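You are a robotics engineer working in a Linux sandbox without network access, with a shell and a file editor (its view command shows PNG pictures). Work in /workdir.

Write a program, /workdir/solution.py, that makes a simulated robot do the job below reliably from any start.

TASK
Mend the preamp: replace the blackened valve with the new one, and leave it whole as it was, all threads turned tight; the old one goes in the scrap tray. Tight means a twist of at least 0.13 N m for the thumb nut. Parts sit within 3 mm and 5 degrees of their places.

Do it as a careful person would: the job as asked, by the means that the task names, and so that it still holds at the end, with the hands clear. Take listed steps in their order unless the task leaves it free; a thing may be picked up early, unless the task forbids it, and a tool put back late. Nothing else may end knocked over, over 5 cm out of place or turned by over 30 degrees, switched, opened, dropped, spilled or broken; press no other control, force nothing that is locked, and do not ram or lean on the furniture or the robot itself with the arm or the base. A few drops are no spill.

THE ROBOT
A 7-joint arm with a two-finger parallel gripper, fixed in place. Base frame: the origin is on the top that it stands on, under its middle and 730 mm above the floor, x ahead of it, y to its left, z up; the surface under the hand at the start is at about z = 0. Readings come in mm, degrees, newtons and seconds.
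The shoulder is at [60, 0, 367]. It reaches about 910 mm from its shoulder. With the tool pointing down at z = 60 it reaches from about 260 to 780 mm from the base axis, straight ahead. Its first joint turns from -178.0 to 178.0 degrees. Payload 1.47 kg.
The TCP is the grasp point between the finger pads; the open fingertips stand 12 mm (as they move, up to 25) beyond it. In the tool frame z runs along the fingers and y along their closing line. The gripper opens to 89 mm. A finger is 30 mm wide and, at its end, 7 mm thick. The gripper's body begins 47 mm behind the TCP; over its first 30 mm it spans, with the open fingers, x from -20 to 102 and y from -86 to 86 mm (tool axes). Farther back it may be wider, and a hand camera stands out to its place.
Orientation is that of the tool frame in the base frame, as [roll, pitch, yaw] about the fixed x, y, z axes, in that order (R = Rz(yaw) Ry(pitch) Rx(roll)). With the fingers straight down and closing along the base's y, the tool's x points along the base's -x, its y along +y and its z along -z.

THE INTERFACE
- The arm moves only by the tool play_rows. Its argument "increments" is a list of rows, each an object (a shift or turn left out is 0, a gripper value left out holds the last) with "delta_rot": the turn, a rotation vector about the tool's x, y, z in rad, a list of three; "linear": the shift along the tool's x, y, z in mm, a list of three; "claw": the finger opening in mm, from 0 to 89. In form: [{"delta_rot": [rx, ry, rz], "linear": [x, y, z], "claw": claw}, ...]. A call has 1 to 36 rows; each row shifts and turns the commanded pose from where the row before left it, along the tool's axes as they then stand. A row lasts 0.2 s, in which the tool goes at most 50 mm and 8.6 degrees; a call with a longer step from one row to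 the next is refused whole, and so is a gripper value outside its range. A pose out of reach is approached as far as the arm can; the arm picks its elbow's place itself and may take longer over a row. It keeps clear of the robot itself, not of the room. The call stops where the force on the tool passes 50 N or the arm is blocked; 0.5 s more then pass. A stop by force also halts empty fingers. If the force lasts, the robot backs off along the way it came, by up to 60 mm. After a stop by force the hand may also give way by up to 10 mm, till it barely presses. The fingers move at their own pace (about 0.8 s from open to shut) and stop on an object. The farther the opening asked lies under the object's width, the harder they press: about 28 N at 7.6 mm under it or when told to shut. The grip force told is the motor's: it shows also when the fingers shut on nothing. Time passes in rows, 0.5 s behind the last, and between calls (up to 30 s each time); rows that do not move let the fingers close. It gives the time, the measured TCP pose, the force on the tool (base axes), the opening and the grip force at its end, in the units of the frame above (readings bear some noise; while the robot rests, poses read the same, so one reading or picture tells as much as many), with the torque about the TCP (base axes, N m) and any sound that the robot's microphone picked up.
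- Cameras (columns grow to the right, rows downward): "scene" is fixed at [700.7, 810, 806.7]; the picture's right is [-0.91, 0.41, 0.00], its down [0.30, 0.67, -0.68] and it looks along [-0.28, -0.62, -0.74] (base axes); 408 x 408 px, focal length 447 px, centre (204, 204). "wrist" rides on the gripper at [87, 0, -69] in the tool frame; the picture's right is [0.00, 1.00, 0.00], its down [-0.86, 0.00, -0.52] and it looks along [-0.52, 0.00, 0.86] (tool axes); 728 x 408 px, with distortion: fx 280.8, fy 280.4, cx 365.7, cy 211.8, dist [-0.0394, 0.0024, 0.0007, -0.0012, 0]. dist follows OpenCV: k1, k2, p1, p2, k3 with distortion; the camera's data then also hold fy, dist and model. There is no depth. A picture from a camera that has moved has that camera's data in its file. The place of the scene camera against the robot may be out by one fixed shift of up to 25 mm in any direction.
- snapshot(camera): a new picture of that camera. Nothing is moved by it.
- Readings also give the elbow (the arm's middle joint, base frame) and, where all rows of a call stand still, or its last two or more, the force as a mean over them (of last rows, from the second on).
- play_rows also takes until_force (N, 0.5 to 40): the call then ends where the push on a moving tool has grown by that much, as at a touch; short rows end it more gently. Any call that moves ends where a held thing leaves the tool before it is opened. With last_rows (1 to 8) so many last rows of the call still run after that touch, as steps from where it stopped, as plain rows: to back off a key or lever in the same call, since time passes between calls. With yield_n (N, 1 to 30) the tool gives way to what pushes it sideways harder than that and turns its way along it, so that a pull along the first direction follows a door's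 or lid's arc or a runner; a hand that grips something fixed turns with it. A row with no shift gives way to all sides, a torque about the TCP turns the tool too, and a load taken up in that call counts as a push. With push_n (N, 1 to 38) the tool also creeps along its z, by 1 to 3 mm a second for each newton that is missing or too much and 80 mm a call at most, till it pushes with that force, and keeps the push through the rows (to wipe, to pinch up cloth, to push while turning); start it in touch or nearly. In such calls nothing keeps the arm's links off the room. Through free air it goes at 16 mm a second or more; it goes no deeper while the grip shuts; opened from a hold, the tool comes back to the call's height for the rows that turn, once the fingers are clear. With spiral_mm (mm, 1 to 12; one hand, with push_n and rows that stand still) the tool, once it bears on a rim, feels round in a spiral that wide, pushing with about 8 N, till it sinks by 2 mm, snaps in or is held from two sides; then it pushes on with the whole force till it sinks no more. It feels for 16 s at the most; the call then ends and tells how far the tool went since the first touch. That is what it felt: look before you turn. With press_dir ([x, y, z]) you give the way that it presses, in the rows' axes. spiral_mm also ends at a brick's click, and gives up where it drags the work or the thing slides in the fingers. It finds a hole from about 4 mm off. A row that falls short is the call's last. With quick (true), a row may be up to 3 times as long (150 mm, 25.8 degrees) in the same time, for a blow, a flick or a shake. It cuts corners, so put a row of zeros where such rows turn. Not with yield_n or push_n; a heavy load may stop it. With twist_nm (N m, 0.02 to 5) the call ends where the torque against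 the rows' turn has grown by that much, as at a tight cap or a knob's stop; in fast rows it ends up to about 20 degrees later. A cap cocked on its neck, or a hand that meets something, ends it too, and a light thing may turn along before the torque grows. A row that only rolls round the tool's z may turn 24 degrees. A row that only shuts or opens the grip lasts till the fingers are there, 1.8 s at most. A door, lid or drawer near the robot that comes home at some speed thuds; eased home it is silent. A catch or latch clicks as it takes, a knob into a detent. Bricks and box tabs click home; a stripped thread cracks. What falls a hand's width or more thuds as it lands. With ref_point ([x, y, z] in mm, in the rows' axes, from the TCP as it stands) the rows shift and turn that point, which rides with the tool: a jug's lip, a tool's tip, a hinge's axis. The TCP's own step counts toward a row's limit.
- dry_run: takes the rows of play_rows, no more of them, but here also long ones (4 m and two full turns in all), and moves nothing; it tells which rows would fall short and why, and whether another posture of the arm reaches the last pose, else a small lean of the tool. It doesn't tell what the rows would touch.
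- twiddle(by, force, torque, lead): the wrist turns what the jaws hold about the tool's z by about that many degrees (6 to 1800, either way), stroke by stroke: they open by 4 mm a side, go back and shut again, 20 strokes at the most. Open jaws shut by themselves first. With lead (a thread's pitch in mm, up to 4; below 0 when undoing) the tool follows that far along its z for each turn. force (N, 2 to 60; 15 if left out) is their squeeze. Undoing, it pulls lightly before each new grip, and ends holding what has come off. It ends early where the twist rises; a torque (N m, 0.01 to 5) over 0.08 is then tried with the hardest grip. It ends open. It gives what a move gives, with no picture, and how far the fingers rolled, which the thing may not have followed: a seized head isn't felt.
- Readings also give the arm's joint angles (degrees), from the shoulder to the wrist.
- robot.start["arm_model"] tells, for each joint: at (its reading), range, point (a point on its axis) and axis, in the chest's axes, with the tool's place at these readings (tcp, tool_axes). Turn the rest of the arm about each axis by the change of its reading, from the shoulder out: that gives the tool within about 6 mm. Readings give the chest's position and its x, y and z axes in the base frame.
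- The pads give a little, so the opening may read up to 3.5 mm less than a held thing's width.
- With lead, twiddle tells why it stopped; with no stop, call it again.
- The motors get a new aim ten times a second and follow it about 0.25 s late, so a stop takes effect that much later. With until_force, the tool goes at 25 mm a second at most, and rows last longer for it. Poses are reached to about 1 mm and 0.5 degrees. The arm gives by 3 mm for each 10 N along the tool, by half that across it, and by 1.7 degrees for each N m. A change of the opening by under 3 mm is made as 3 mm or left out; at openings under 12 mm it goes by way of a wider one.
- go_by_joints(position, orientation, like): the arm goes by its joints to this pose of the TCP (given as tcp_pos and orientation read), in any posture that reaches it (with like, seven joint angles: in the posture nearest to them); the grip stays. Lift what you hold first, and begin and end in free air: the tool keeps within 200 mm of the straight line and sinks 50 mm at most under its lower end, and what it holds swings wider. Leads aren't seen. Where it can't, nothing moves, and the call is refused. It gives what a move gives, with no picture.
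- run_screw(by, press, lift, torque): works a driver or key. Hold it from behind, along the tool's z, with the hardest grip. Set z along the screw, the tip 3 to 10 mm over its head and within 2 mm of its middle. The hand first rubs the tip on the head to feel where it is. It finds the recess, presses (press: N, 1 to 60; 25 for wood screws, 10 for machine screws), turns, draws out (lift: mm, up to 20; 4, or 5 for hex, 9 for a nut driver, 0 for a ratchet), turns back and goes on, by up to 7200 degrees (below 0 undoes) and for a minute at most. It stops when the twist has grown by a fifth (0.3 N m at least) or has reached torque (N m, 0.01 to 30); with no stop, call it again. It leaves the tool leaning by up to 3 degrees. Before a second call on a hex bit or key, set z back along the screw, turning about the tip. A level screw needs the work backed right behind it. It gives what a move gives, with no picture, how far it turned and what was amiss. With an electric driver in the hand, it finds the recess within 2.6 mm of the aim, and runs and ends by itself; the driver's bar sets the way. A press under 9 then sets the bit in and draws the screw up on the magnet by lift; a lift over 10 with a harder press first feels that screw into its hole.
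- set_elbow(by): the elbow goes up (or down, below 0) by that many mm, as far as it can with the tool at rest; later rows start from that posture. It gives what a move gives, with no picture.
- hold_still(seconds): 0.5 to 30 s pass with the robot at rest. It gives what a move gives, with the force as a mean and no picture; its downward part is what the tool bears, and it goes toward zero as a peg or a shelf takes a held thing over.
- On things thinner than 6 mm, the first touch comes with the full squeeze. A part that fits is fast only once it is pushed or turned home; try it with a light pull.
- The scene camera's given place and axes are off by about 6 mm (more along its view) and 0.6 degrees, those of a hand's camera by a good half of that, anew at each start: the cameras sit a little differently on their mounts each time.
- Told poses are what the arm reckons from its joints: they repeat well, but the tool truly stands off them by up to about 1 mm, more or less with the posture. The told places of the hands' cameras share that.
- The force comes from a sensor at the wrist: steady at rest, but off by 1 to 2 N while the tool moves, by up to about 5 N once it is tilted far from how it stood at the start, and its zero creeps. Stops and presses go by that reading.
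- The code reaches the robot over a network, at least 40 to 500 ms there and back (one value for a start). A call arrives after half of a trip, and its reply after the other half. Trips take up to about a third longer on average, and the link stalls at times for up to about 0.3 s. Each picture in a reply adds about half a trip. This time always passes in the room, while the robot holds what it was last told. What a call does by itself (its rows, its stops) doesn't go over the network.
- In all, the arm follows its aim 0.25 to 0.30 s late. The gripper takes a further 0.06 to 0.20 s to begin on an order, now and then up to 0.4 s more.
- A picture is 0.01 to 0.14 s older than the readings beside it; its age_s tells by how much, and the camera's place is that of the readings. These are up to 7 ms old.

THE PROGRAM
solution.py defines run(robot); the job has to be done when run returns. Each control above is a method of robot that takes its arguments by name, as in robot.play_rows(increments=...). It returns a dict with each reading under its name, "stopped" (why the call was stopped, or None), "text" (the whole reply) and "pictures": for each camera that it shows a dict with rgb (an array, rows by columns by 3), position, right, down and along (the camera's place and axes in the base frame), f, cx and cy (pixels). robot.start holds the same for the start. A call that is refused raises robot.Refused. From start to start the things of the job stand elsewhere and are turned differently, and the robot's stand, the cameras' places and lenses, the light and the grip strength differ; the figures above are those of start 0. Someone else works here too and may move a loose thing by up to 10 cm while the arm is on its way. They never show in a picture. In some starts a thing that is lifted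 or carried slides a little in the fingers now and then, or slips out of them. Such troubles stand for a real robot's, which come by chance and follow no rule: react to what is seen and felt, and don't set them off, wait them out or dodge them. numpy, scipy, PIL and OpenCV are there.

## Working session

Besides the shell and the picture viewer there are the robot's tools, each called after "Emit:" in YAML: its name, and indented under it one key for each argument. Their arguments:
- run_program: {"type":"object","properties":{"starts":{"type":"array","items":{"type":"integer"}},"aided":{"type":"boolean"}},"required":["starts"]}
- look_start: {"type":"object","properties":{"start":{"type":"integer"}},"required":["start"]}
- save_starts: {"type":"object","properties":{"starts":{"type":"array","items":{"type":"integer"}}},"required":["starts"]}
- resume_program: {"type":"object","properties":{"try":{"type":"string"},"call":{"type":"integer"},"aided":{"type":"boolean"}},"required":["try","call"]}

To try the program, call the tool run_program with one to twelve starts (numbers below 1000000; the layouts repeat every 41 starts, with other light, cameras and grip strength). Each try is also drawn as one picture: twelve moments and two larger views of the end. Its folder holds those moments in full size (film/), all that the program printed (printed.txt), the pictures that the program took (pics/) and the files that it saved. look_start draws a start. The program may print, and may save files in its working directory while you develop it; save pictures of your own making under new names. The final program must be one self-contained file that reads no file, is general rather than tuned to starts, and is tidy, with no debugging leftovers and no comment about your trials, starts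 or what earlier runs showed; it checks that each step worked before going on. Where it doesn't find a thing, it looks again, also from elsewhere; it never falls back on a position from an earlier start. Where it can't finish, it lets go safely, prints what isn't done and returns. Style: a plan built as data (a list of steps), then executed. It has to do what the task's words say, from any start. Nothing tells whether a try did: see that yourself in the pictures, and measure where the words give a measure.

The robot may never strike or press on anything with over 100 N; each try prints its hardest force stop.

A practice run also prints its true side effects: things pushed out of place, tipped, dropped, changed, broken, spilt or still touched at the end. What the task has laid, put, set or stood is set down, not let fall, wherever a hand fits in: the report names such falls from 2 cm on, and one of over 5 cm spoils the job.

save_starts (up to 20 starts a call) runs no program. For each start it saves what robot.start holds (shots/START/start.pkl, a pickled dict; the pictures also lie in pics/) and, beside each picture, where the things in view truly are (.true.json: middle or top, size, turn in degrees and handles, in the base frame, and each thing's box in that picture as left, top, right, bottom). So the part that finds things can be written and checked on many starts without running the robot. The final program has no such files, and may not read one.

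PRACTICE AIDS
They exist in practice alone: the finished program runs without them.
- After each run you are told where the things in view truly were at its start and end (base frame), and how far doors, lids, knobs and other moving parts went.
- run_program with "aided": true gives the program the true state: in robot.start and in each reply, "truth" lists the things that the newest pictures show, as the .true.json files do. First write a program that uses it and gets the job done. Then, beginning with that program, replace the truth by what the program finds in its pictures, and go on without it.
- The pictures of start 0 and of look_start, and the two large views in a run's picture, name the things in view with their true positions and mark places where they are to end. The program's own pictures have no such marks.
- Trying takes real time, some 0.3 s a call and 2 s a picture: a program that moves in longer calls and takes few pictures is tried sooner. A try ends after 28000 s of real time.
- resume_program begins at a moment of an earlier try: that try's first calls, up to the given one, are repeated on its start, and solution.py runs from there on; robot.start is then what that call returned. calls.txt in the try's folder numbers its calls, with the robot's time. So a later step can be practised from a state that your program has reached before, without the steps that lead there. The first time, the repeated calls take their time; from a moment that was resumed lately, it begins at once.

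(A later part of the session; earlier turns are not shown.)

```bash
cd /workdir && cat dev/mk.sh && dev/mk.sh && wc -l solution.py src/*.py && python -c "import ast;ast.parse(open('solution.py').read())" && tail -5 solution.py && ls
```

```text
#!/bin/bash
# mk.sh [tries] [extra files]
cd /workdir && T=${1:-5}; shift; cat src/*.py dev/trace.py "$@" | sed "s/^TRIES = 5/TRIES = $T/" > solution.py && python -c "import ast;ast.parse(open('/workdir/solution.py').read())"
  2137 solution.py
   130 src/00_head.py
   350 src/10_fit.py
   242 src/12_things.py
    91 src/14_ground.py
   158 src/16_bench.py
   197 src/20_arm.py
   395 src/30_hand.py
   494 src/40_job.py
  4194 total
_run0=run
def run(robot):
    try: _run0(_Robot(robot))
    finally: _pk.dump(_VIEWS,open('views.pkl','wb'))
_wrap(Job,'height_over_home',lambda s,r,*a:L('   height',float(r)))
dev
pics
runs
shots
solution.py
src
start0
```

Emit:
run_program:
  starts: [31,32,33,34,35,36,37,38,39,40,25,30]

```text
start 31: the program ran to its end; ended at 894 s after 473 calls; force stops 0; side effects: none; picture: runs/041_start31/film.png
truly, at the start (base frame, mm): valve preamp middle [600.0, -137.0, 58.0], turned 163.0 degrees; valve guard middle [605.0, -120.0, 100.0], turned 163.0 degrees; valve middle [634.0, -128.0, 61.0], turned 163.0 degrees; valve middle [600.0, -300.0, 15.0], turned -92.0 degrees; thumb nut middle [683.0, -143.0, 112.0], turned 163.0 degrees; thumb nut middle [526.0, -96.0, 112.0], turned 163.0 degrees; blackened valve middle [576.0, -111.0, 61.0], turned 163.0 degrees; scrap tray top [375.0, -325.0, 4.0], turned 180.0 degrees; scrap tray middle [375.0, -325.0, 13.0], turned 180.0 degrees; noise module middle [273.0, -327.0, 26.0], turned 177.0 degrees; preamp leaflet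 middle [494.0, -525.0, 133.0], turned 180.0 degrees; valve block middle [715.0, -297.0, 10.0], turned 180.0 degrees
truly, at the end (base frame, mm): valve preamp middle [600.0, -137.0, 58.0], turned 163.0 degrees; valve guard middle [605.0, -121.0, 100.0], turned 163.0 degrees; valve middle [633.0, -129.0, 61.0], turned 163.0 degrees; valve middle [577.0, -111.0, 61.0], turned 163.0 degrees; thumb nut middle [683.0, -143.0, 112.0], turned -13.0 degrees; thumb nut middle [526.0, -96.0, 112.0], turned -28.0 degrees; blackened valve middle [374.0, -332.0, 19.0], turned -168.0 degrees; scrap tray top [375.0, -325.0, 4.0], turned 180.0 degrees; valve block middle [715.0, -297.0, 10.0], turned 180.0 degrees; scrap tray middle [375.0, -325.0, 13.0], turned 180.0 degrees
The preamp is mended.

start 32: the program ran to its end; ended at 940 s after 507 calls; force stops 0; side effects: none; picture: runs/041_start32/film.png
truly, at the start (base frame, mm): valve preamp middle [580.0, 415.0, 58.0], turned -98.0 degrees; valve guard middle [562.0, 417.0, 100.0], turned -98.0 degrees; valve middle [566.0, 447.0, 61.0], turned -98.0 degrees; valve middle [680.0, 229.0, 15.0], turned -74.0 degrees; thumb nut middle [573.0, 499.0, 112.0], turned -98.0 degrees; thumb nut middle [551.0, 336.0, 112.0], turned -98.0 degrees; blackened valve middle [558.0, 388.0, 61.0], turned -98.0 degrees; scrap tray top [543.0, 163.0, 4.0], turned -2.0 degrees; scrap tray middle [543.0, 163.0, 13.0], turned -2.0 degrees; noise module middle [495.0, 33.0, 26.0], turned -138.0 degrees; modular synth case middle [316.0, -33.0, 22.0], turned -135.0 degrees
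truly, at the end (base frame, mm): valve preamp middle [571.0, 414.0, 58.0], turned -98.0 degrees; valve guard middle [554.0, 416.0, 100.0], turned -98.0 degrees; valve middle [558.0, 446.0, 61.0], turned -98.0 degrees; valve middle [550.0, 387.0, 61.0], turned -98.0 degrees; thumb nut middle [565.0, 498.0, 112.0], turned -93.0 degrees; thumb nut middle [542.0, 335.0, 112.0], turned 73.0 degrees; blackened valve middle [540.0, 167.0, 19.0], turned 169.0 degrees; scrap tray top [543.0, 163.0, 4.0], turned -2.0 degrees; valve block middle [786.0, 367.0, 10.0], turned -135.0 degrees; scrap tray middle [543.0, 163.0, 13.0], turned -2.0 degrees
The preamp is mended.

start 33: the program ran to its end; ended at 1056 s after 706 calls; force stops 0; side effects: none; picture: runs/041_start33/film.png
truly, at the start (base frame, mm): valve preamp middle [652.0, 194.0, 58.0], turned 176.0 degrees; valve guard middle [653.0, 212.0, 100.0], turned 176.0 degrees; valve middle [683.0, 210.0, 61.0], turned 176.0 degrees; valve middle [688.0, 384.0, 15.0], turned 26.0 degrees; thumb nut middle [735.0, 207.0, 112.0], turned 176.0 degrees; thumb nut middle [572.0, 218.0, 112.0], turned 176.0 degrees; blackened valve middle [623.0, 214.0, 61.0], turned 176.0 degrees; scrap tray top [566.0, 36.0, 4.0], turned -135.0 degrees
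truly, at the end (base frame, mm): valve preamp middle [652.0, 194.0, 58.0], turned 176.0 degrees; valve guard middle [654.0, 212.0, 100.0], turned 176.0 degrees; valve middle [683.0, 210.0, 61.0], turned 176.0 degrees; valve middle [623.0, 214.0, 61.0], turned 176.0 degrees; thumb nut middle [735.0, 207.0, 112.0], turned -43.0 degrees; thumb nut middle [571.0, 218.0, 112.0], turned -43.0 degrees; blackened valve middle [584.0, 34.0, 19.0], turned 48.0 degrees; scrap tray top [566.0, 36.0, 4.0], turned -135.0 degrees; preamp leaflet middle [794.0, -18.0, 133.0], turned -133.0 degrees; valve block middle [786.0, 296.0, 10.0], turned -135.0 degrees; scrap tray middle [566.0, 36.0, 13.0], turned -135.0 degrees; noise module middle [495.0, -38.0, 26.0], turned -138.0 degrees
Trying to fit the new valve: the new valve doesn't go into its place.
Trying to fit the new valve: the new valve has been turned since its stripe was seen.
The preamp is mended.

start 34: the program ran to its end; ended at 887 s after 497 calls; force stops 0; side effects: none; picture: runs/041_start34/film.png
truly, at the start (base frame, mm): valve preamp middle [421.0, 409.0, 58.0], turned -128.0 degrees; valve guard middle [407.0, 420.0, 100.0], turned -128.0 degrees; valve middle [425.0, 443.0, 61.0], turned -128.0 degrees; valve middle [806.0, 288.0, 15.0], turned 59.0 degrees; thumb nut middle [457.0, 484.0, 112.0], turned -128.0 degrees; thumb nut middle [357.0, 355.0, 112.0], turned -128.0 degrees; blackened valve middle [389.0, 396.0, 61.0], turned -128.0 degrees; scrap tray top [412.0, 91.0, 4.0], turned 149.0 degrees; scrap tray middle [412.0, 91.0, 13.0], turned 149.0 degrees; preamp leaflet middle [665.0, 3.0, 133.0], turned -136.0 degrees; valve block middle [645.0, 296.0, 10.0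], turned -135.0 degrees; noise module middle [354.0, -38.0, 26.0], turned -138.0 degrees
truly, at the end (base frame, mm): valve preamp middle [421.0, 409.0, 58.0], turned -128.0 degrees; valve guard middle [407.0, 420.0, 100.0], turned -128.0 degrees; valve middle [426.0, 443.0, 61.0], turned -128.0 degrees; valve middle [389.0, 397.0, 61.0], turned -128.0 degrees; thumb nut middle [458.0, 484.0, 112.0], turned -61.0 degrees; thumb nut middle [357.0, 355.0, 112.0], turned -157.0 degrees; blackened valve middle [412.0, 90.0, 19.0], turned 136.0 degrees; scrap tray top [412.0, 91.0, 4.0], turned 149.0 degrees; valve block middle [645.0, 296.0, 10.0], turned -135.0 degrees
The preamp is mended.

start 35: the program ran to its end; ended at 946 s after 541 calls; force stops 0; side effects: none; picture: runs/041_start35/film.png
truly, at the start (base frame, mm): valve preamp middle [49.0, 596.0, 58.0], turned -98.0 degrees; valve guard middle [31.0, 599.0, 100.0], turned -98.0 degrees; valve middle [35.0, 628.0, 61.0], turned -98.0 degrees; valve middle [212.0, 618.0, 15.0], turned 99.0 degrees; thumb nut middle [43.0, 680.0, 112.0], turned -98.0 degrees; thumb nut middle [19.0, 518.0, 112.0], turned -98.0 degrees; blackened valve middle [26.0, 569.0, 61.0], turned -98.0 degrees; scrap tray top [239.0, 379.0, 4.0], turned 179.0 degrees
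truly, at the end (base frame, mm): valve preamp middle [49.0, 596.0, 58.0], turned -98.0 degrees; valve guard middle [30.0, 600.0, 100.0], turned -98.0 degrees; valve middle [35.0, 628.0, 61.0], turned -98.0 degrees; valve middle [27.0, 569.0, 61.0], turned -98.0 degrees; thumb nut middle [42.0, 680.0, 112.0], turned 69.0 degrees; thumb nut middle [19.0, 517.0, 112.0], turned 152.0 degrees; blackened valve middle [237.0, 381.0, 19.0], turned -151.0 degrees; scrap tray top [239.0, 379.0, 4.0], turned 179.0 degrees; valve block middle [297.0, 715.0, 10.0], turned -90.0 degrees; scrap tray middle [239.0, 379.0, 13.0], turned 179.0 degrees
Trying to screw on the right thumb nut: the jaws missed the right thumb nut.
The preamp is mended.

start 36: the program ran to its end; ended at 833 s after 514 calls; force stops 0; side effects: none; picture: runs/041_start36/film.png
truly, at the start (base frame, mm): valve preamp middle [586.0, 369.0, 58.0], turned 149.0 degrees; valve guard middle [595.0, 385.0, 100.0], turned 149.0 degrees; valve middle [621.0, 370.0, 61.0], turned 149.0 degrees; valve middle [784.0, 297.0, 14.0], turned -141.0 degrees; thumb nut middle [666.0, 343.0, 112.0], turned 149.0 degrees; thumb nut middle [525.0, 427.0, 112.0], turned 149.0 degrees; blackened valve middle [569.0, 400.0, 61.0], turned 149.0 degrees; scrap tray top [566.0, 106.0, 4.0], turned -135.0 degrees; noise module middle [495.0, 33.0, 26.0], turned -138.0 degrees; scrap tray middle [566.0, 106.0, 13.0], turned -135.0 degrees; modular synth case middle [316.0, -33.0, 22.0], turned -135.0 degrees; preamp leaflet middle [791.0, 55.0, 133.0], turned -138.0 degrees; modular synth leaflet middle [476.0, -278.0, 133.0], turned -135.0 degrees
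truly, at the end (base frame, mm): valve preamp middle [586.0, 369.0, 58.0], turned 149.0 degrees; valve guard middle [596.0, 385.0, 100.0], turned 149.0 degrees; valve middle [621.0, 370.0, 61.0], turned 149.0 degrees; valve middle [569.0, 400.0, 61.0], turned 149.0 degrees; thumb nut middle [666.0, 343.0, 112.0], turned 151.0 degrees; thumb nut middle [525.0, 427.0, 112.0], turned -114.0 degrees; blackened valve middle [556.0, 116.0, 19.0], turned 55.0 degrees; scrap tray top [566.0, 106.0, 4.0], turned -135.0 degrees; valve block middle [806.0, 354.0, 10.0], turned -130.0 degrees; scrap tray middle [566.0, 106.0, 13.0], turned -135.0 degrees; preamp leaflet middle [791.0, 55.0, 133.0], turned -138.0 degrees
The preamp is mended.

start 37: the program ran to its end; ended at 917 s after 502 calls; force stops 0; side effects: none; picture: runs/041_start37/film.png
truly, at the start (base frame, mm): valve preamp middle [496.0, 287.0, 58.0], turned -161.0 degrees; valve guard middle [490.0, 304.0, 100.0], turned -161.0 degrees; valve middle [518.0, 314.0, 61.0], turned -161.0 degrees; valve middle [686.0, 218.0, 15.0], turned 108.0 degrees; thumb nut middle [568.0, 331.0, 112.0], turned -161.0 degrees; thumb nut middle [413.0, 277.0, 112.0], turned -161.0 degrees; blackened valve middle [462.0, 294.0, 61.0], turned -161.0 degrees; scrap tray top [601.0, 71.0, 4.0], turned -135.0 degrees
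truly, at the end (base frame, mm): valve preamp middle [496.0, 287.0, 58.0], turned -161.0 degrees; valve guard middle [491.0, 304.0, 100.0], turned -161.0 degrees; valve middle [519.0, 313.0, 61.0], turned -161.0 degrees; valve middle [462.0, 294.0, 61.0], turned -161.0 degrees; thumb nut middle [568.0, 330.0, 112.0], turned -17.0 degrees; thumb nut middle [413.0, 277.0, 112.0], turned -9.0 degrees; blackened valve middle [603.0, 69.0, 19.0], turned 56.0 degrees; scrap tray top [601.0, 71.0, 4.0], turned -135.0 degrees; scrap tray middle [601.0, 71.0, 13.0], turned -135.0 degrees; noise module middle [530.0, -3.0, 26.0], turned -138.0 degrees
The preamp is mended.

start 38: the program ran to its end; ended at 1028 s after 480 calls; force stops 0; side effects: none; picture: runs/041_start38/film.png
truly, at the start (base frame, mm): valve preamp middle [542.0, 338.0, 58.0], turned 158.0 degrees; valve guard middle [549.0, 355.0, 100.0], turned 158.0 degrees; valve middle [577.0, 344.0, 61.0], turned 158.0 degrees; valve middle [490.0, 72.0, 15.0], turned -179.0 degrees; thumb nut middle [625.0, 324.0, 112.0], turned 158.0 degrees; thumb nut middle [473.0, 386.0, 112.0], turned 158.0 degrees; blackened valve middle [521.0, 366.0, 61.0], turned 158.0 degrees; scrap tray top [675.0, 124.0, 4.0], turned -105.0 degrees; noise module middle [460.0, -73.0, 26.0], turned -138.0 degrees; modular synth case middle [281.0, -139.0, 22.0], turned -135.0 degrees; preamp leaflet middle [771.0, -49.0, 133.0], turned -135.0 degrees; scrap tray middle [675.0, 124.0, 13.0], turned -105.0 degrees
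truly, at the end (base frame, mm): valve preamp middle [542.0, 338.0, 58.0], turned 158.0 degrees; valve guard middle [549.0, 355.0, 100.0], turned 158.0 degrees; valve middle [576.0, 344.0, 61.0], turned 158.0 degrees; valve middle [521.0, 366.0, 61.0], turned 158.0 degrees; thumb nut middle [625.0, 324.0, 112.0], turned -102.0 degrees; thumb nut middle [473.0, 385.0, 112.0], turned 68.0 degrees; blackened valve middle [671.0, 118.0, 19.0], turned -115.0 degrees; scrap tray top [675.0, 124.0, 4.0], turned -105.0 degrees; valve block middle [751.0, 261.0, 10.0], turned -135.0 degrees; scrap tray middle [675.0, 124.0, 13.0], turned -105.0 degrees
The preamp is mended.

start 39: the program ran to its end; ended at 898 s after 527 calls; force stops 0; side effects: none; picture: runs/041_start39/film.png
truly, at the start (base frame, mm): valve preamp middle [638.0, 357.0, 58.0], turned -91.0 degrees; valve guard middle [620.0, 358.0, 100.0], turned -91.0 degrees; valve middle [620.0, 388.0, 61.0], turned -91.0 degrees; valve middle [793.0, 279.0, 15.0], turned -100.0 degrees; thumb nut middle [622.0, 440.0, 112.0], turned -91.0 degrees; thumb nut middle [618.0, 276.0, 112.0], turned -91.0 degrees; blackened valve middle [619.0, 328.0, 61.0], turned -91.0 degrees; scrap tray top [636.0, 106.0, 4.0], turned -135.0 degrees; scrap tray middle [636.0, 106.0, 13.0], turned -135.0 degrees
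truly, at the end (base frame, mm): valve preamp middle [637.0, 357.0, 58.0], turned -91.0 degrees; valve guard middle [619.0, 357.0, 100.0], turned -92.0 degrees; valve middle [620.0, 388.0, 61.0], turned -91.0 degrees; valve middle [619.0, 328.0, 61.0], turned -91.0 degrees; thumb nut middle [621.0, 440.0, 112.0], turned -59.0 degrees; thumb nut middle [617.0, 276.0, 112.0], turned -37.0 degrees; blackened valve middle [627.0, 111.0, 19.0], turned 38.0 degrees; scrap tray top [636.0, 106.0, 4.0], turned -135.0 degrees; valve block middle [857.0, 367.0, 10.0], turned -135.0 degrees; scrap tray middle [636.0, 106.0, 13.0], turned -135.0 degrees; preamp leaflet middle [880.0, 77.0, 133.0], turned -132.0 degrees
Trying to take off the left thumb nut: the left thumb nut slipped out of the jaws.
The preamp is mended.

start 40: the program ran to its end; ended at 950 s after 562 calls; force stops 0; side effects: none; picture: runs/041_start40/film.png
truly, at the start (base frame, mm): valve preamp middle [636.0, 150.0, 58.0], turned -138.0 degrees; valve guard middle [624.0, 164.0, 100.0], turned -138.0 degrees; valve middle [647.0, 184.0, 61.0], turned -138.0 degrees; valve middle [431.0, 109.0, 15.0], turned -53.0 degrees; thumb nut middle [685.0, 218.0, 112.0], turned -138.0 degrees; thumb nut middle [563.0, 109.0, 112.0], turned -138.0 degrees; blackened valve middle [602.0, 143.0, 61.0], turned -138.0 degrees; scrap tray top [495.0, 36.0, 4.0], turned -135.0 degrees; scrap tray middle [495.0, 36.0, 13.0], turned -135.0 degrees; noise module middle [424.0, -38.0, 26.0], turned -138.0 degrees; preamp leaflet middle [739.0, -11.0, 133.0], turned -134.0 degrees; modular synth case middle [245.0, -104.0, 22.0], turned -135.0 degrees
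truly, at the end (base frame, mm): valve preamp middle [636.0, 150.0, 58.0], turned -138.0 degrees; valve guard middle [625.0, 163.0, 100.0], turned -138.0 degrees; valve middle [647.0, 184.0, 61.0], turned -138.0 degrees; valve middle [602.0, 144.0, 61.0], turned -138.0 degrees; thumb nut middle [685.0, 218.0, 112.0], turned -68.0 degrees; thumb nut middle [563.0, 109.0, 112.0], turned 2.0 degrees; blackened valve middle [501.0, 34.0, 19.0], turned 18.0 degrees; scrap tray top [495.0, 36.0, 4.0], turned -135.0 degrees; preamp leaflet middle [739.0, -11.0, 133.0], turned -134.0 degrees; valve block middle [715.0, 296.0, 10.0], turned -135.0 degrees; scrap tray middle [495.0, 36.0, 13.0], turned -135.0 degrees; noise module middle [424.0, -38.0, 26.0], turned -138.0 degrees
Trying to fit the new valve: the jaws missed the new valve.
Trying to fit the new valve: the fingers met something at the new valve.
The preamp is mended.

start 25: the program ran to its end; ended at 860 s after 532 calls; force stops 0; side effects: none; picture: runs/041_start25/film.png
truly, at the start (base frame, mm): valve preamp middle [428.0, 418.0, 58.0], turned -145.0 degrees; valve guard middle [418.0, 432.0, 100.0], turned -145.0 degrees; valve middle [442.0, 449.0, 61.0], turned -145.0 degrees; valve middle [752.0, 270.0, 15.0], turned -89.0 degrees; thumb nut middle [485.0, 479.0, 112.0], turned -146.0 degrees; thumb nut middle [350.0, 386.0, 112.0], turned -146.0 degrees; blackened valve middle [393.0, 415.0, 61.0], turned -145.0 degrees; scrap tray top [326.0, 142.0, 4.0], turned -159.0 degrees; scrap tray middle [326.0, 142.0, 13.0], turned -159.0 degrees
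truly, at the end (base frame, mm): valve preamp middle [428.0, 417.0, 58.0], turned -145.0 degrees; valve guard middle [417.0, 432.0, 100.0], turned -146.0 degrees; valve middle [442.0, 449.0, 61.0], turned -145.0 degrees; valve middle [393.0, 415.0, 62.0], turned -145.0 degrees; thumb nut middle [485.0, 479.0, 112.0], turned -1.0 degrees; thumb nut middle [350.0, 386.0, 112.0], turned -8.0 degrees; blackened valve middle [341.0, 142.0, 19.0], turned 21.0 degrees; scrap tray top [326.0, 142.0, 4.0], turned -159.0 degrees; valve block middle [645.0, 296.0, 10.0], turned -135.0 degrees; scrap tray middle [326.0, 142.0, 13.0], turned -159.0 degrees
Trying to put the guard back: the guard slipped out of the jaws.
The preamp is mended.

start 30: the program ran to its end; ended at 976 s after 610 calls; force stops 0; side effects: none; picture: runs/041_start30/film.png
truly, at the start (base frame, mm): valve preamp middle [421.0, 170.0, 58.0], turned -155.0 degrees; valve guard middle [413.0, 187.0, 100.0], turned -155.0 degrees; valve middle [440.0, 199.0, 61.0], turned -155.0 degrees; valve middle [845.0, 188.0, 15.0], turned 92.0 degrees; thumb nut middle [487.0, 221.0, 112.0], turned -155.0 degrees; thumb nut middle [339.0, 152.0, 112.0], turned -155.0 degrees; blackened valve middle [386.0, 174.0, 61.0], turned -155.0 degrees; scrap tray top [635.0, 128.0, 4.0], turned 121.0 degrees; noise module middle [424.0, -109.0, 26.0], turned -138.0 degrees; scrap tray middle [635.0, 128.0, 13.0], turned 121.0 degrees; preamp leaflet middle [706.0, -98.0, 133.0], turned -136.0 degrees; valve block middle [716.0, 225.0, 10.0], turned -135.0 degrees; modular synth case middle [245.0, -175.0, 22.0], turned -135.0 degrees
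truly, at the end (base frame, mm): valve preamp middle [420.0, 170.0, 58.0], turned -155.0 degrees; valve guard middle [413.0, 187.0, 100.0], turned -155.0 degrees; valve middle [440.0, 199.0, 61.0], turned -155.0 degrees; valve middle [385.0, 174.0, 61.0], turned -155.0 degrees; thumb nut middle [487.0, 221.0, 112.0], turned -166.0 degrees; thumb nut middle [338.0, 151.0, 112.0], turned 45.0 degrees; blackened valve middle [617.0, 119.0, 19.0], turned 142.0 degrees; scrap tray top [635.0, 128.0, 4.0], turned 121.0 degrees; scrap tray middle [635.0, 128.0, 13.0], turned 121.0 degrees; noise module middle [424.0, -109.0, 26.0], turned -138.0 degrees; valve block middle [716.0, 225.0, 10.0], turned -135.0 degrees
The preamp is mended.
```

```bash
cd /workdir && dev/push 041 2>&1 | cut -c1-200 | head -80; cat dev/st; cat dev/tr; cat dev/ctx
```

```text
041_start25 | s1.2 P14:2.6(M-11,a-0.3) P14:7.2(M-1,a-1.6) P19:8.1(M-1,a-1.6) P24:8.2(M-5,a-1.7) P29:8.4(M-7,a-1.7) P30:12.1(M-5,a-1.8)*
041_start30 | s0.4 s1.1 P14:5.3(M-15,a-0.3) P19:7.3(M-17,a-0.3) P24:8.0(M-11,a-0.4) P29:7.8(M-9,a-0.2) P30:7.6(M-3,a-0.4) | s1.2 P14:6.1(M-12,a-0.3) P19:7.8(M-14,a-0.2) P24:7.7(M-19,a-0.2) P29:8.2(M-6
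041_start31 | s1.5 P14:7.6(M0,a0.0) P19:11.8(M-1,a0.0)*
041_start32 | s1.2 P14:1.2(M16,a0.6) P14:1.9(M12,a2.3) P14:6.9(M7,a3.7) P19:11.6(M6,a3.8)*
041_start33 | s1.3 P14:7.0(M7,a0.1) P19:7.6(M-2,a0.2) P24:8.1(M-2,a0.1) P29:8.6(M-3,a-0.1) P30:9.5(M-2,a-0.2) | s-0.1 s0.0 s0.2 s-0.2 s0.1 s0.0 s0.0 s0.0 s0.0 s0.0 s0.1 s-0.1 s0.1 s0.2 | s1.4 P14:7.1(
041_start34 | s1.3 P14:6.8(M7,a0.3) P19:11.6(M2,a0.3)*
041_start35 | s2.1 P14:7.4(M1,a0.0) P19:8.4(M1,a0.0) P24:9.3(M-3,a-0.1) P29:12.1(M-2,a-0.2)*
041_start36 | s1.2 P14:6.6(M4,a0.2) P19:7.0(M0,a0.2) P24:7.6(M1,a0.0) P29:8.8(M-3,a-0.1) P30:12.1(M-4,a-0.2)*
041_start37 | s1.1 P14:5.5(M-22,a-0.2) P19:11.8(M-4,a-0.8)*
041_start38 | s1.1 P14:6.9(M-7,a-0.2) P19:11.6(M-15,a0.0)*
041_start39 | s1.3 P14:4.0(M9,a0.3) P19:7.9(M10,a0.6) P24:11.8(M4,a0.6)*
041_start40 | s1.6 P14:6.9(M-9,a-0.2) P19:11.7(M-15,a-0.1)*
#!/usr/bin/env python3
import sys,glob,re
for f in sorted(glob.glob(f'/workdir/runs/{sys.argv[1]}_start*/trace.txt'),key=lambda s:int(re.search(r'start(\d+)',s)[1])):
    out=[];step=''
    for l in open(f):
        if l.startswith('=='): step=l[3:].strip(); out.append('|')
        m=re.search(r'touch<(line_up|sink|press_home) +\{.until_force.: ([\d.]+)\} \[[^\]]*, ([\d.]+)\]',l)
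        if m: out.append(m[1][0]+m[3])
        m=re.search(r'twiddle.*rolled: ([-\d.]+)',l)
        if m: out.append('tw'+m[1].split('.')[0]+('!' if 'rose' in l else ''))
        if 'FAILED' in l: out.append('F')
        if 'heard' in l: out.append(l.split('heard: ')[1].split()[0])
    print(re.search(r'start\d+',f)[0],re.sub(r'(\| )+','| ',' '.join(out)))
#!/bin/bash
# tr run start from-pattern count
sed -n "/$3/,\$p" /workdir/runs/$1_start$2/trace.txt | grep -v 'survey\|travel<\|^$' | sed -e 's/stopped in row \([0-9]*\): the force on the tool changed by as much as was asked.*/touch@\1/' -e "s/{'until_force': \(.*\)}/uf\1/" -e 's/, /,/g' -e 's/  */ /g' | uniq | cut -c1-${5:-170} | head -${4:-40}
#!/bin/bash
# ctx run start pattern before after [nth]
grep -v 'search\|^$' /workdir/runs/$1_start$2/trace.txt | grep -B$4 -A$5 -m${6:-1} "$3" | tail -n $(($4+$5+1)) | sed -e 's/stopped in row \([0-9]*\): the force on the tool changed.*/touch@\1/' -e "s/{'until_force': \([0-9.]*\)}/uf\1/" -e 's/, /,/g' -e 's/  */ /g' -e 's/; the commanded pose is now the measured one//' | uniq | cut -c1-${W:-150}
```

```bash
cd /workdir && cat src/40_job.py
```

```text
# -------------------------------------------------------------------- the job

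NUT_GRIP, GUARD_GRIP, VALVE_GRIP = 27.5, 15.5, 54.0  # the TCP's height over each part's origin
TIGHT = 0.22  # N m
UPRIGHT_REACH = 715.0


class Job(Handler):
    """The steps of the job.  Each can be called again after it has failed."""

    drawn = 0 * UP

    def calibrate(self):
        """Fit the hand camera's place on its mount to four views of the preamp."""
        arm, bench = self.arm, self.bench
        centre = bench.preamp.pose.p * (1, 1, 0)
        self.travel(Pose(centre + UP * 240, downward(self.chain.bearing(centre) + 135)), claw=50)
        views = [self.look()]
        for height in (180, 180, 240):
            arm.roll(90)
            arm.go(Pose(centre + UP * height, arm.aim.R))
            views.append(self.look())
        around = np.arange(-150, 151, 6)
        if not bench.spot(bench.preamp, Sight(views, bench.wood), grid(around, around, 0) + centre):
            bench.preamp.missed = True
            raise Failed("the preamp isn't where it was")
        tried = []
        for x, y, yaw in sorted(product((0, 5, -5), (0, 5, -5), (0, 4, -4)), key=np.linalg.norm):
            arm.mount[:] = 0
            pose, match = fit(views, bench.preamp.model, bench.preamp.pose @ flat_pose((x, y), yaw), ON_BENCH,
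                              (14, 10, 8, 6, 4, 3, 2, 2, 1.5, 1.5), calibrate=True)
            tried.append((match, pose, arm.mount.copy()))
            if match > 0.85:
                break
        match, bench.preamp.pose, mount = max(tried, key=lambda entry: entry[0])
        arm.mount[:] = mount * (match > 0.7)
        if match <= 0.7:
            raise Failed("the pictures of the preamp don't agree")

    # Bringing the preamp within reach

    def slide_preamp(self, shift):
        """Slide the preamp over the bench by its guard, bearing some of its weight so that it doesn't dig in."""
        arm, bench = self.arm, self.bench
        grips = grips_from_above(GUARD_GRIP, (0, 180))
        ends = [(bench.home(bench.guard) @ grip).shifted(shift) for _, grip in grips]
        grip = self.approach(bench.guard, grips, self.rate(ends, bench.guard.opening, but=[bench.preamp]))
        if grip is None:
            raise Failed("the guard is out of reach")
        self.close_on(bench.guard, grip)
        self.go(grip.raised(3.5))
        arrived = not self.touch(grip.raised(3.5).shifted(shift), force=30, step=3)
        slid = (arm.pose.p - grip.p) * (1, 1, 0)
        bench.preamp.pose, self.drawn = bench.preamp.pose.shifted(slid), self.drawn + slid
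        self.go(grip.shifted(slid))
        arm.grip(bench.guard.opening)
        self.go(arm.aim.raised(HOVER))
        self.confirm(bench.preamp, self.look())
        if not arrived:
            raise Failed("the preamp doesn't slide as it should")

    def draw_near(self):
        """Slide the preamp toward the robot if the hand can't stand upright over both nuts."""
        bench = self.bench
        studs = np.array([bench.home(nut).p for nut in bench.nuts])
        if self.chain.radius(studs).max() < UPRIGHT_REACH:
            return
        shifts = np.vstack([circle(length, 0, 24) for length in range(10, 130, 8)])
        beyond = np.maximum(self.chain.radius(studs + shifts[:, None]).max(1) - (UPRIGHT_REACH - 12), 0)
        chassis = bench.preamp.pose(Model().box(-98, 98, -37, 73, 10, 10).skin(12))
        room = np.min([bench.distance(chassis + part * shifts[:, None], but=[bench.preamp]).min(1) for part in (0.5, 1)], 0)
        costs = beyond / 4 + np.linalg.norm(shifts, axis=1) / 30 + 8 * np.maximum(1 - room / 25, 0) ** 2
        self.slide_preamp(shifts[costs.argmin()])

    def slide_back(self):
        if np.linalg.norm(self.drawn) > 10:
            self.slide_preamp(-self.drawn)

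    # Thumb nuts

    def stroke(self, nut):
        """The two ends of the widest clear turn of the hand over a nut, as azimuths from its bearing."""
        centre = self.bench.home(nut).p + UP * NUT_GRIP
        offsets = np.arange(-150, 151, 15)
        poses = [Pose(centre, downward(self.chain.bearing(centre) + offset)) for offset in offsets]
        clear = (self.clearance(poses, nut.opening, but=[self.bench.preamp]) > 12) & (self.chain.solve(poses)[1] > 0.05)
        labels, _ = ndimage.label(clear)
        widest = offsets[labels == 1 + np.bincount(labels, minlength=2)[1:].argmax()]
        if len(widest) < 4:
            raise Failed(f"there is no room to turn the {nut.name}")
        return widest[0], widest[-1]

    def nut_grip(self, nut, offset):
        """The grip on a nut on its stud, in its home, with the hand at an azimuth from its bearing."""
        home = self.bench.home(nut)
        return Pose(UP * (NUT_GRIP + nut.undone * PITCH / 360), downward(self.chain.bearing(home.p) + offset - home.yaw))

    def straddle(self, nut):
        """Bring the open jaws round a nut on its stud; return the ends of their stroke."""
        grip = self.approach(nut, [(0, self.nut_grip(nut, np.mean(self.stroke(nut))))])
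        if grip is None:
            raise Failed(f"the {nut.name} is out of reach")
        self.come_down(nut, grip)
        return self.stroke(nut)

    def roll_to(self, nut, offset):
        """Roll the open jaws round a nut to an azimuth from its bearing."""
        aim = self.arm.aim
        self.arm.roll(wrap(azimuth(aim.R[:, 0]) - self.chain.bearing(aim.p)) - offset)
        self.arm.settle(self.bench.home(nut) @ self.nut_grip(nut, offset))

    def unscrew(self, nut):
        """Undo a nut and lift it off its stud."""
        arm = self.arm
        first, last = self.straddle(nut)
        span = last - first
        for _ in range(int(1.6 * THREAD / span)):
            self.roll_to(nut, first)
            self.shut_on(nut)
            rise = min(span, THREAD - nut.undone)
            if not arm.roll(-span, -rise * PITCH / 360):
                raise Failed(f"the {nut.name} won't turn")
            nut.undone += rise
            if nut.undone > THREAD - 50:
                seat, before = arm.aim, arm.force[2]
                arm.go(seat.raised(4), step=2, rest=2)
                if arm.force[2] > before - 4:
                    self.hold(nut, arm.pose @ Pose(vec(0, 0, NUT_GRIP), turn("x", 180)))
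                    self.go(seat.raised(8), step=2)
                    self.go(seat.raised(30), step=10)
                    return
                arm.go(seat)
            arm.grip(nut.opening)
        raise Failed(f"the {nut.name} doesn't come off")

    def remove_nut(self, nut):
        if nut.fitted:
            self.unscrew(nut)
        self.put_aside()

    def screw_down(self, nut):
        """Run a nut down its thread and turn it tight."""
        arm = self.arm
        first, last = self.straddle(nut)
        span = last - first
        for _ in range(int(1.6 * THREAD / span)):
            self.roll_to(nut, last)
            self.shut_on(nut)
            if nut.undone > THREAD - 700:
                arm.go(arm.aim.raised(-1.2))
            drop = min(span, nut.undone)
            snug = not arm.roll(span, drop * PITCH / 360, twist_nm=0.1)
            arm.grip(nut.opening)
            if snug:
                break
            nut.undone -= drop
        else:
            raise Failed(f"the {nut.name} doesn't take its thread")
        self.roll_to(nut, (first + last) / 2)
        if not any(arm.twiddle(40, TIGHT) for _ in range(3)):
            raise Failed(f"the {nut.name} doesn't get tight")
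        arm.grip(nut.opening)
        arm.go(arm.aim.raised(HOVER))

    def fit_nut(self, nut):
        bench = self.bench
        if not nut.fitted:
            self.fetch(nut, grips_from_above(NUT_GRIP, AROUND))
            bearing = self.chain.bearing(bench.home(nut).p)
            across = sorted(wrap(bench.preamp.pose.yaw + vec(90, -90) - bearing), key=abs)
            self.line_up(nut, STUD_TOP - GUARD_TOP, bearing + np.clip(across, *self.stroke(nut)))
            self.sink(nut, STUD_TOP - GUARD_TOP, 3.5)
            nut.undone = THREAD
            self.let_go(nut)
        self.screw_down(nut)
        nut.undone = np.clip(self.height_over_home(nut) * 360 / PITCH, 0, THREAD)
        if nut.undone > THREAD / 2:
            self.unscrew(nut)
            raise Failed(f"the {nut.name} bound before it was down")

    # Taking parts out of the preamp and seating them in it

    def lift_out(self, part, grips, height, force):
        """Grip a fitted part and draw it straight up."""
        grip = self.approach(part, grips)
        if grip is None:
            raise Failed(f"the {part.name} is out of reach")
        self.close_on(part, grip)
        home = self.bench.home(part)
        if self.arm.touch(grip.raised(height), force) and not self.arm.lost:
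            self.arm.go(grip)
            raise Failed(f"the {part.name} is stuck")
        self.hold(part, home.raised(height))
        self.check_held()
        self.go(grip.raised(height + 25))

    def seating_costs(self, part, grips, floor):
        """What it costs to seat a part with each of some grips on it, for which its origin is this high."""
        poses = [self.bench.home(part) @ grip.raised(-floor) for _, grip in grips]
        return self.rate(poses, part.opening, but=[self.bench.preamp])

    def fitting(self, part, height=0.0):
        """The tool pose that has the held part at a height over its home."""
        return self.bench.home(part).raised(height) @ self.bench.grasp.inv()

    def line_up(self, part, rim, azimuths=()):
        """Bring the held part just over the rim of its home; a round one with the hand at one of some azimuths.

        It is first set on the rim a little aside: the height felt there lets a picture tell just how it is held.
        """
        arm, bench = self.arm, self.bench
        spins = [azimuth(self.fitting(part).R[:, 0]) - angle for angle in azimuths] or [0]
        grasps = [bench.grasp @ flat_pose(0 * UP, spin) for spin in spins]
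        costs = self.rate([bench.home(part) @ grasp.inv() for grasp in grasps], part.opening, but=[bench.preamp])
        if np.isinf(costs.min()):
            raise Failed(f"the place of the {part.name} is out of reach")
        bench.grasp = grasps[(costs + 0.2 * np.arange(len(costs))).argmin()]
        for _ in range(3):
            before = bench.preamp.pose
            self.travel(self.fitting(part, rim + 25))
            view = self.look()
            self.check_grasp(view)
            self.confirm(bench.preamp, view)
            if np.linalg.norm(bench.preamp.pose.p - before.p) < 12:
                break
        for offset in (3.5, -4.5) if part is bench.guard else (2.2, -3):
            aside = self.fitting(part, rim).shifted(offset * arm.aim.R[:, 1])
            self.go(aside.raised(10), step=5)
            if self.touch(aside.raised(-5)):
                self.check_grasp(self.look(), bench.home(part).p[2] + rim)
                self.go(arm.aim.raised(3))
                return
            self.go(aside.raised(10), step=5)
        raise Failed(f"the {part.name} meets no rim")

    def sink(self, part, rim, enough):
        """Lower a part that is lined up till it has sunk enough below the rim, lifting it for each new try."""
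        arm, bench = self.arm, self.bench
        threaded, idle = part in bench.nuts, arm.force[2]
        for attempt, miss in enumerate([*np.zeros((3, 3)), *circle(0.7, 0, 5), *circle(1.4, 0, 6)]):
            goal = self.fitting(part, rim).shifted(miss)
            arm.settle(goal.raised(3))
            self.touch(goal.raised(-enough - 7), force=4)
            if 0.5 < goal.p[2] - arm.pose.p[2] < enough:
                self.touch(goal.raised(-enough - 7), force=8)
            if threaded and attempt and goal.p[2] - arm.pose.p[2] < 2:
                arm.press(8, spiral_mm=3)
                self.check_held()
            sunk = goal.p[2] - arm.pose.p[2]
            if sunk > enough:
                return
            view = self.look()
            if sunk < 0.5:
                self.check_grasp(view, bench.home(part).p[2] + rim)
            if attempt:
                self.confirm(bench.preamp, view)
            self.go(arm.aim.raised(3 + max(sunk, 0)))
            if threaded and arm.force[2] < idle - 4.5:  # It has caught its thread after all.
                return self.go(arm.aim.raised(-3))
        raise Failed(f"the {part.name} doesn't go into its place")

    def let_go(self, part):
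        """Leave the held part fitted."""
        self.release()
        self.bench.set_fitted(part, True)

    def height_over_home(self, part):
        """How far a fitted part stands over its home, as seen from where the hand is."""
        view = self.look()
        self.confirm(self.bench.preamp, view)
        home = self.bench.home(part)
        pose, match = best_fit([view], part.model, [home.raised(z) for z in (0, 2.5, 5)], AT_HOME)
        if match < 0.5:
            raise Failed(f"the {part.name} is not to be seen in its place")
        return pose.p[2] - home.p[2]

    # The guard

    def remove_guard(self):
        if self.bench.guard.fitted:
            self.lift_out(self.bench.guard, grips_from_above(GUARD_GRIP, (0, 180)), 16, 12)
        self.put_aside()

    def fit_guard(self):
        guard = self.bench.guard
        if not guard.fitted:
            grips = grips_from_above(GUARD_HEIGHT + GUARD_GRIP, (0, 180))
            self.fetch(guard, grips, self.seating_costs(guard, grips, GUARD_HEIGHT))
            self.line_up(guard, GUARD_RIM)
            self.sink(guard, GUARD_RIM, GUARD_RIM - 2)
            self.let_go(guard)

    # The valves

    def tell_valves_apart(self):
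        """See which of the two fitted valves is the blackened one, from as many sides as that takes."""
        bench = self.bench
        sockets = [Pose(vec(SOCKET * side, 0, SOCKET_TOP)) for side in (-1, 1)]
        for angle in (-90, 90, -45, 135):
            self.travel(bench.preamp.place @ Pose(UP * 160 - 30 * heading(angle), downward(angle)), claw=80)
            view = self.look()
            self.confirm(bench.preamp, view)
            signs = np.subtract(*(soundness(view, bench.preamp.pose @ socket) for socket in sockets))
            if abs(np.sign(signs).sum()) == 2 and np.abs(signs).min() > 0.08:
                bench.old.home = bench.new.home = sockets[int(signs[0] > 0)]
                return
        raise Failed("the two valves look alike")

    def pull_old_valve(self):
        if self.bench.old.fitted:
            self.lift_out(self.bench.old, grips_from_above(VALVE_GRIP, (0, 180, 20, 160, -20, 200)), 22, 30)

    def scrap_old_valve(self):
        """Lay the old valve in the tray, as flat as the hand can, and see that it lies there."""
        bench, old = self.bench, self.bench.old
        if old not in bench.parts:
            return
        if bench.held is not old:
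            self.seize(old)
        self.inspect(bench.tray)
        tray = bench.tray.pose
        turns = [downward(tray.yaw + angle, lean) for angle in AROUND for lean in range(0, 66, 5)]
        poses = [self.resting(tray.p, axes, TRAY_FLOOR) for axes in turns]
        across, _, slope = np.array([(pose @ bench.grasp).R[:, 2] @ tray.R for pose in poses]).T
        costs = self.rate(poses, old.opening, way=UP * HOVER) + 3 * slope ** 2 + 2 * across ** 2
        if np.isinf(costs.min()):
            raise Failed("the scrap tray is out of reach")
        goal = poses[costs.argmin()]
        self.travel(goal.raised(HOVER))
        self.set_down(goal)
        bench.note_scrapped(self.inspect(bench.tray))
        if old in bench.parts:
            raise Failed("the blackened valve doesn't lie in the tray")

    def stand_up(self, valve):
        """Stand a valve on its pins, so that it can be gripped from above."""
        self.inspect(valve)
        if valve.posture is not STANDING:
            self.fetch(valve, low_grips(valve, (42,), 180 + vec(0, 10, -10, 20, -20, 30, -30), (55, 60, 51), (0,)))
            self.check_grasp(self.look())
            self.put_aside()

    def find_stripe(self, valve):
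        """The azimuth of a standing valve's stripe, from a view that faces it."""
        centre = valve.pose.p * (1, 1, 0) + UP * (PIN + VALVE_GRIP + HOVER)
        bearing, offset = self.chain.bearing(centre), 0.0
        for _ in range(7):
            self.travel(Pose(centre, downward(bearing + np.clip(offset, -155, 155))), claw=valve.opening)
            view = self.look()
            self.confirm(valve, view)
            if valve.posture is not STANDING:
                raise Failed(f"the {valve.name} has fallen over")
            centre = vec(*valve.pose.p[:2], centre[2])
            angle = stripe_angle(view, valve.pose)
            if angle is None:
                offset = wrap(offset + 75)
                continue
            stripe = valve.pose.yaw + angle - 90
            if abs(wrap(stripe - azimuth(view.camera.p - centre))) < 30:
                return stripe
            offset = wrap(stripe - bearing)
        raise Failed(f"the stripe on the {valve.name} is not to be seen")

    def fit_new_valve(self):
        """Grip the standing valve with its stripe in the camera's sight, and put it in with that toward the mark."""
        bench, new = self.bench, self.bench.new
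        self.stand_up(new)
        new.pose = stood = flat_pose(new.pose.p, self.find_stripe(new) + 90, PIN)
        offsets = vec(40, -40, 50, -50, 60, -60)
        grips = grips_from_above(PIN + VALVE_GRIP, offsets - 90)
        self.fetch(new, grips, self.seating_costs(new, grips, PIN) + np.abs(offsets) / 20)
        view = self.look()
        self.check_grasp(view)
        angle = stripe_angle(view, view.tool @ bench.grasp)
        if np.linalg.norm(new.pose.p - stood.p) > 5 or abs(angle or 0) > 10:
            raise Failed("the new valve has been turned since its stripe was seen")
        if abs(angle or 0) > 2.5:
            bench.grasp = bench.grasp @ flat_pose(0 * UP, 0.6 * angle)
        for _ in range(3):
            self.line_up(new, PIN)
            self.sink(new, PIN, 0.7)
            if self.push_home(new):
                return self.let_go(new)
            self.go(self.arm.aim.raised(PIN + 8), step=3)
        raise Failed("the new valve doesn't go home")

    def push_home(self, valve):
        """Push a valve whose pins are at their holes, turning it as they twist it; tell whether it snapped home."""
        arm, bench, force = self.arm, self.bench, 14
        for _ in range(9):
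            snapped, twist = arm.press(force, yield_n=2)
            if snapped:
                return True
            self.check_held()
            sunk = PIN + self.fitting(valve).p[2] - arm.pose.p[2]
            if force >= 30 or not (force - 10) / 8 < sunk < PIN + 8:
                break
            if abs(twist) > (0.07 if sunk < 5 else 0.15):
                spin = np.sign(twist) * (1.5 if sunk < 5 else 0.8)
                bench.grasp = bench.grasp @ flat_pose(0 * UP, -spin)
                arm.roll(-spin)
            force = min(force + (5 if sunk > 5 or abs(twist) <= 0.07 else 0), 30)
        return False

    # Ending and recovering

    def look_over(self):
        """See that the preamp is whole and that the old valve lies in the tray, and leave the hand clear."""
        if not self.bench.tray_is_filled(self.inspect(self.bench.tray)):
            raise Failed("the blackened valve doesn't lie in the tray")
        self.inspect(self.bench.preamp)
        self.go(self.chain.overhead(self.arm.aim, 330))

    def get_clear(self):
        """Get the hand away from whatever it is at."""
        arm = self.arm
        arm.aim = arm.pose
        if not self.bench.held and arm.gap < 70:
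            arm.grip(max(arm.gap + 14, 30))
        if arm.aim.p[2] < CRUISE - HOVER:
            self.touch(arm.aim.backed(HOVER), force=15, step=5)

    def recover(self):
        """After a failure: take a fresh look, and set on the bench whatever is held or has fallen badly."""
        self.shunned.append(self.headed_for)
        self.get_clear()
        self.survey()
        self.put_aside()
        for part in self.bench.loose():
            astray = part.posture is NUT_ON_EDGE or part.width and part.place.p[2] > 0
            if astray and not self.bench.note_fallen_home(part):
                self.seize(part)
                self.put_aside()

    def give_up(self):
        """Leave the hand empty and clear, lowering what it holds onto whatever is below if there is no better place."""
        with suppress(Failed):
            self.get_clear()
            self.put_aside()
        with suppress(Failed):
            if self.bench.held and self.touch(self.arm.aim.raised(15 - self.arm.aim.p[2]), step=5):
                self.release()
            self.go(self.chain.overhead(self.arm.aim, 330))


# ------------------------------------------------------------------- the plan

TRIES = 5


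def make_plan(job):
    """The steps in their order: what each is called, what does it, and on what."""
    left, right = job.bench.nuts
    return [
        ("find the things on the bench", job.survey),
        ("calibrate the hand camera", job.calibrate),
        ("bring the preamp within reach", job.draw_near),
        ("take off the left thumb nut", job.remove_nut, left),
        ("take off the right thumb nut", job.remove_nut, right),
        ("take off the guard", job.remove_guard),
        ("tell which valve is blackened", job.tell_valves_apart),
        ("pull the blackened valve", job.pull_old_valve),
        ("lay the blackened valve in the scrap tray", job.scrap_old_valve),
        ("fit the new valve", job.fit_new_valve),
        ("put the guard back", job.fit_guard),
        ("screw on the left thumb nut", job.fit_nut, left),
        ("screw on the right thumb nut", job.fit_nut, right),
        ("slide the preamp back", job.slide_back),
        ("look the work over", job.look_over),
    ]


def carry_out(job, name, action, *arguments):
    """Do a step, recovering and trying again if it fails; tell whether it worked."""
    for attempt in range(TRIES):
        try:
            if attempt:
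                job.recover()
            action(*arguments)
            return True
        except Failed as trouble:
            print(f"Trying to {name}: {trouble}.")
    return False


def run(robot):
    job = Job(robot)
    plan = make_plan(job)
    for number, step in enumerate(plan):
        if not carry_out(job, *step):
            job.give_up()
            print("Not done: " + "; ".join(name for name, *_ in plan[number:]) + ".")
            return
    print("The preamp is mended.")
```

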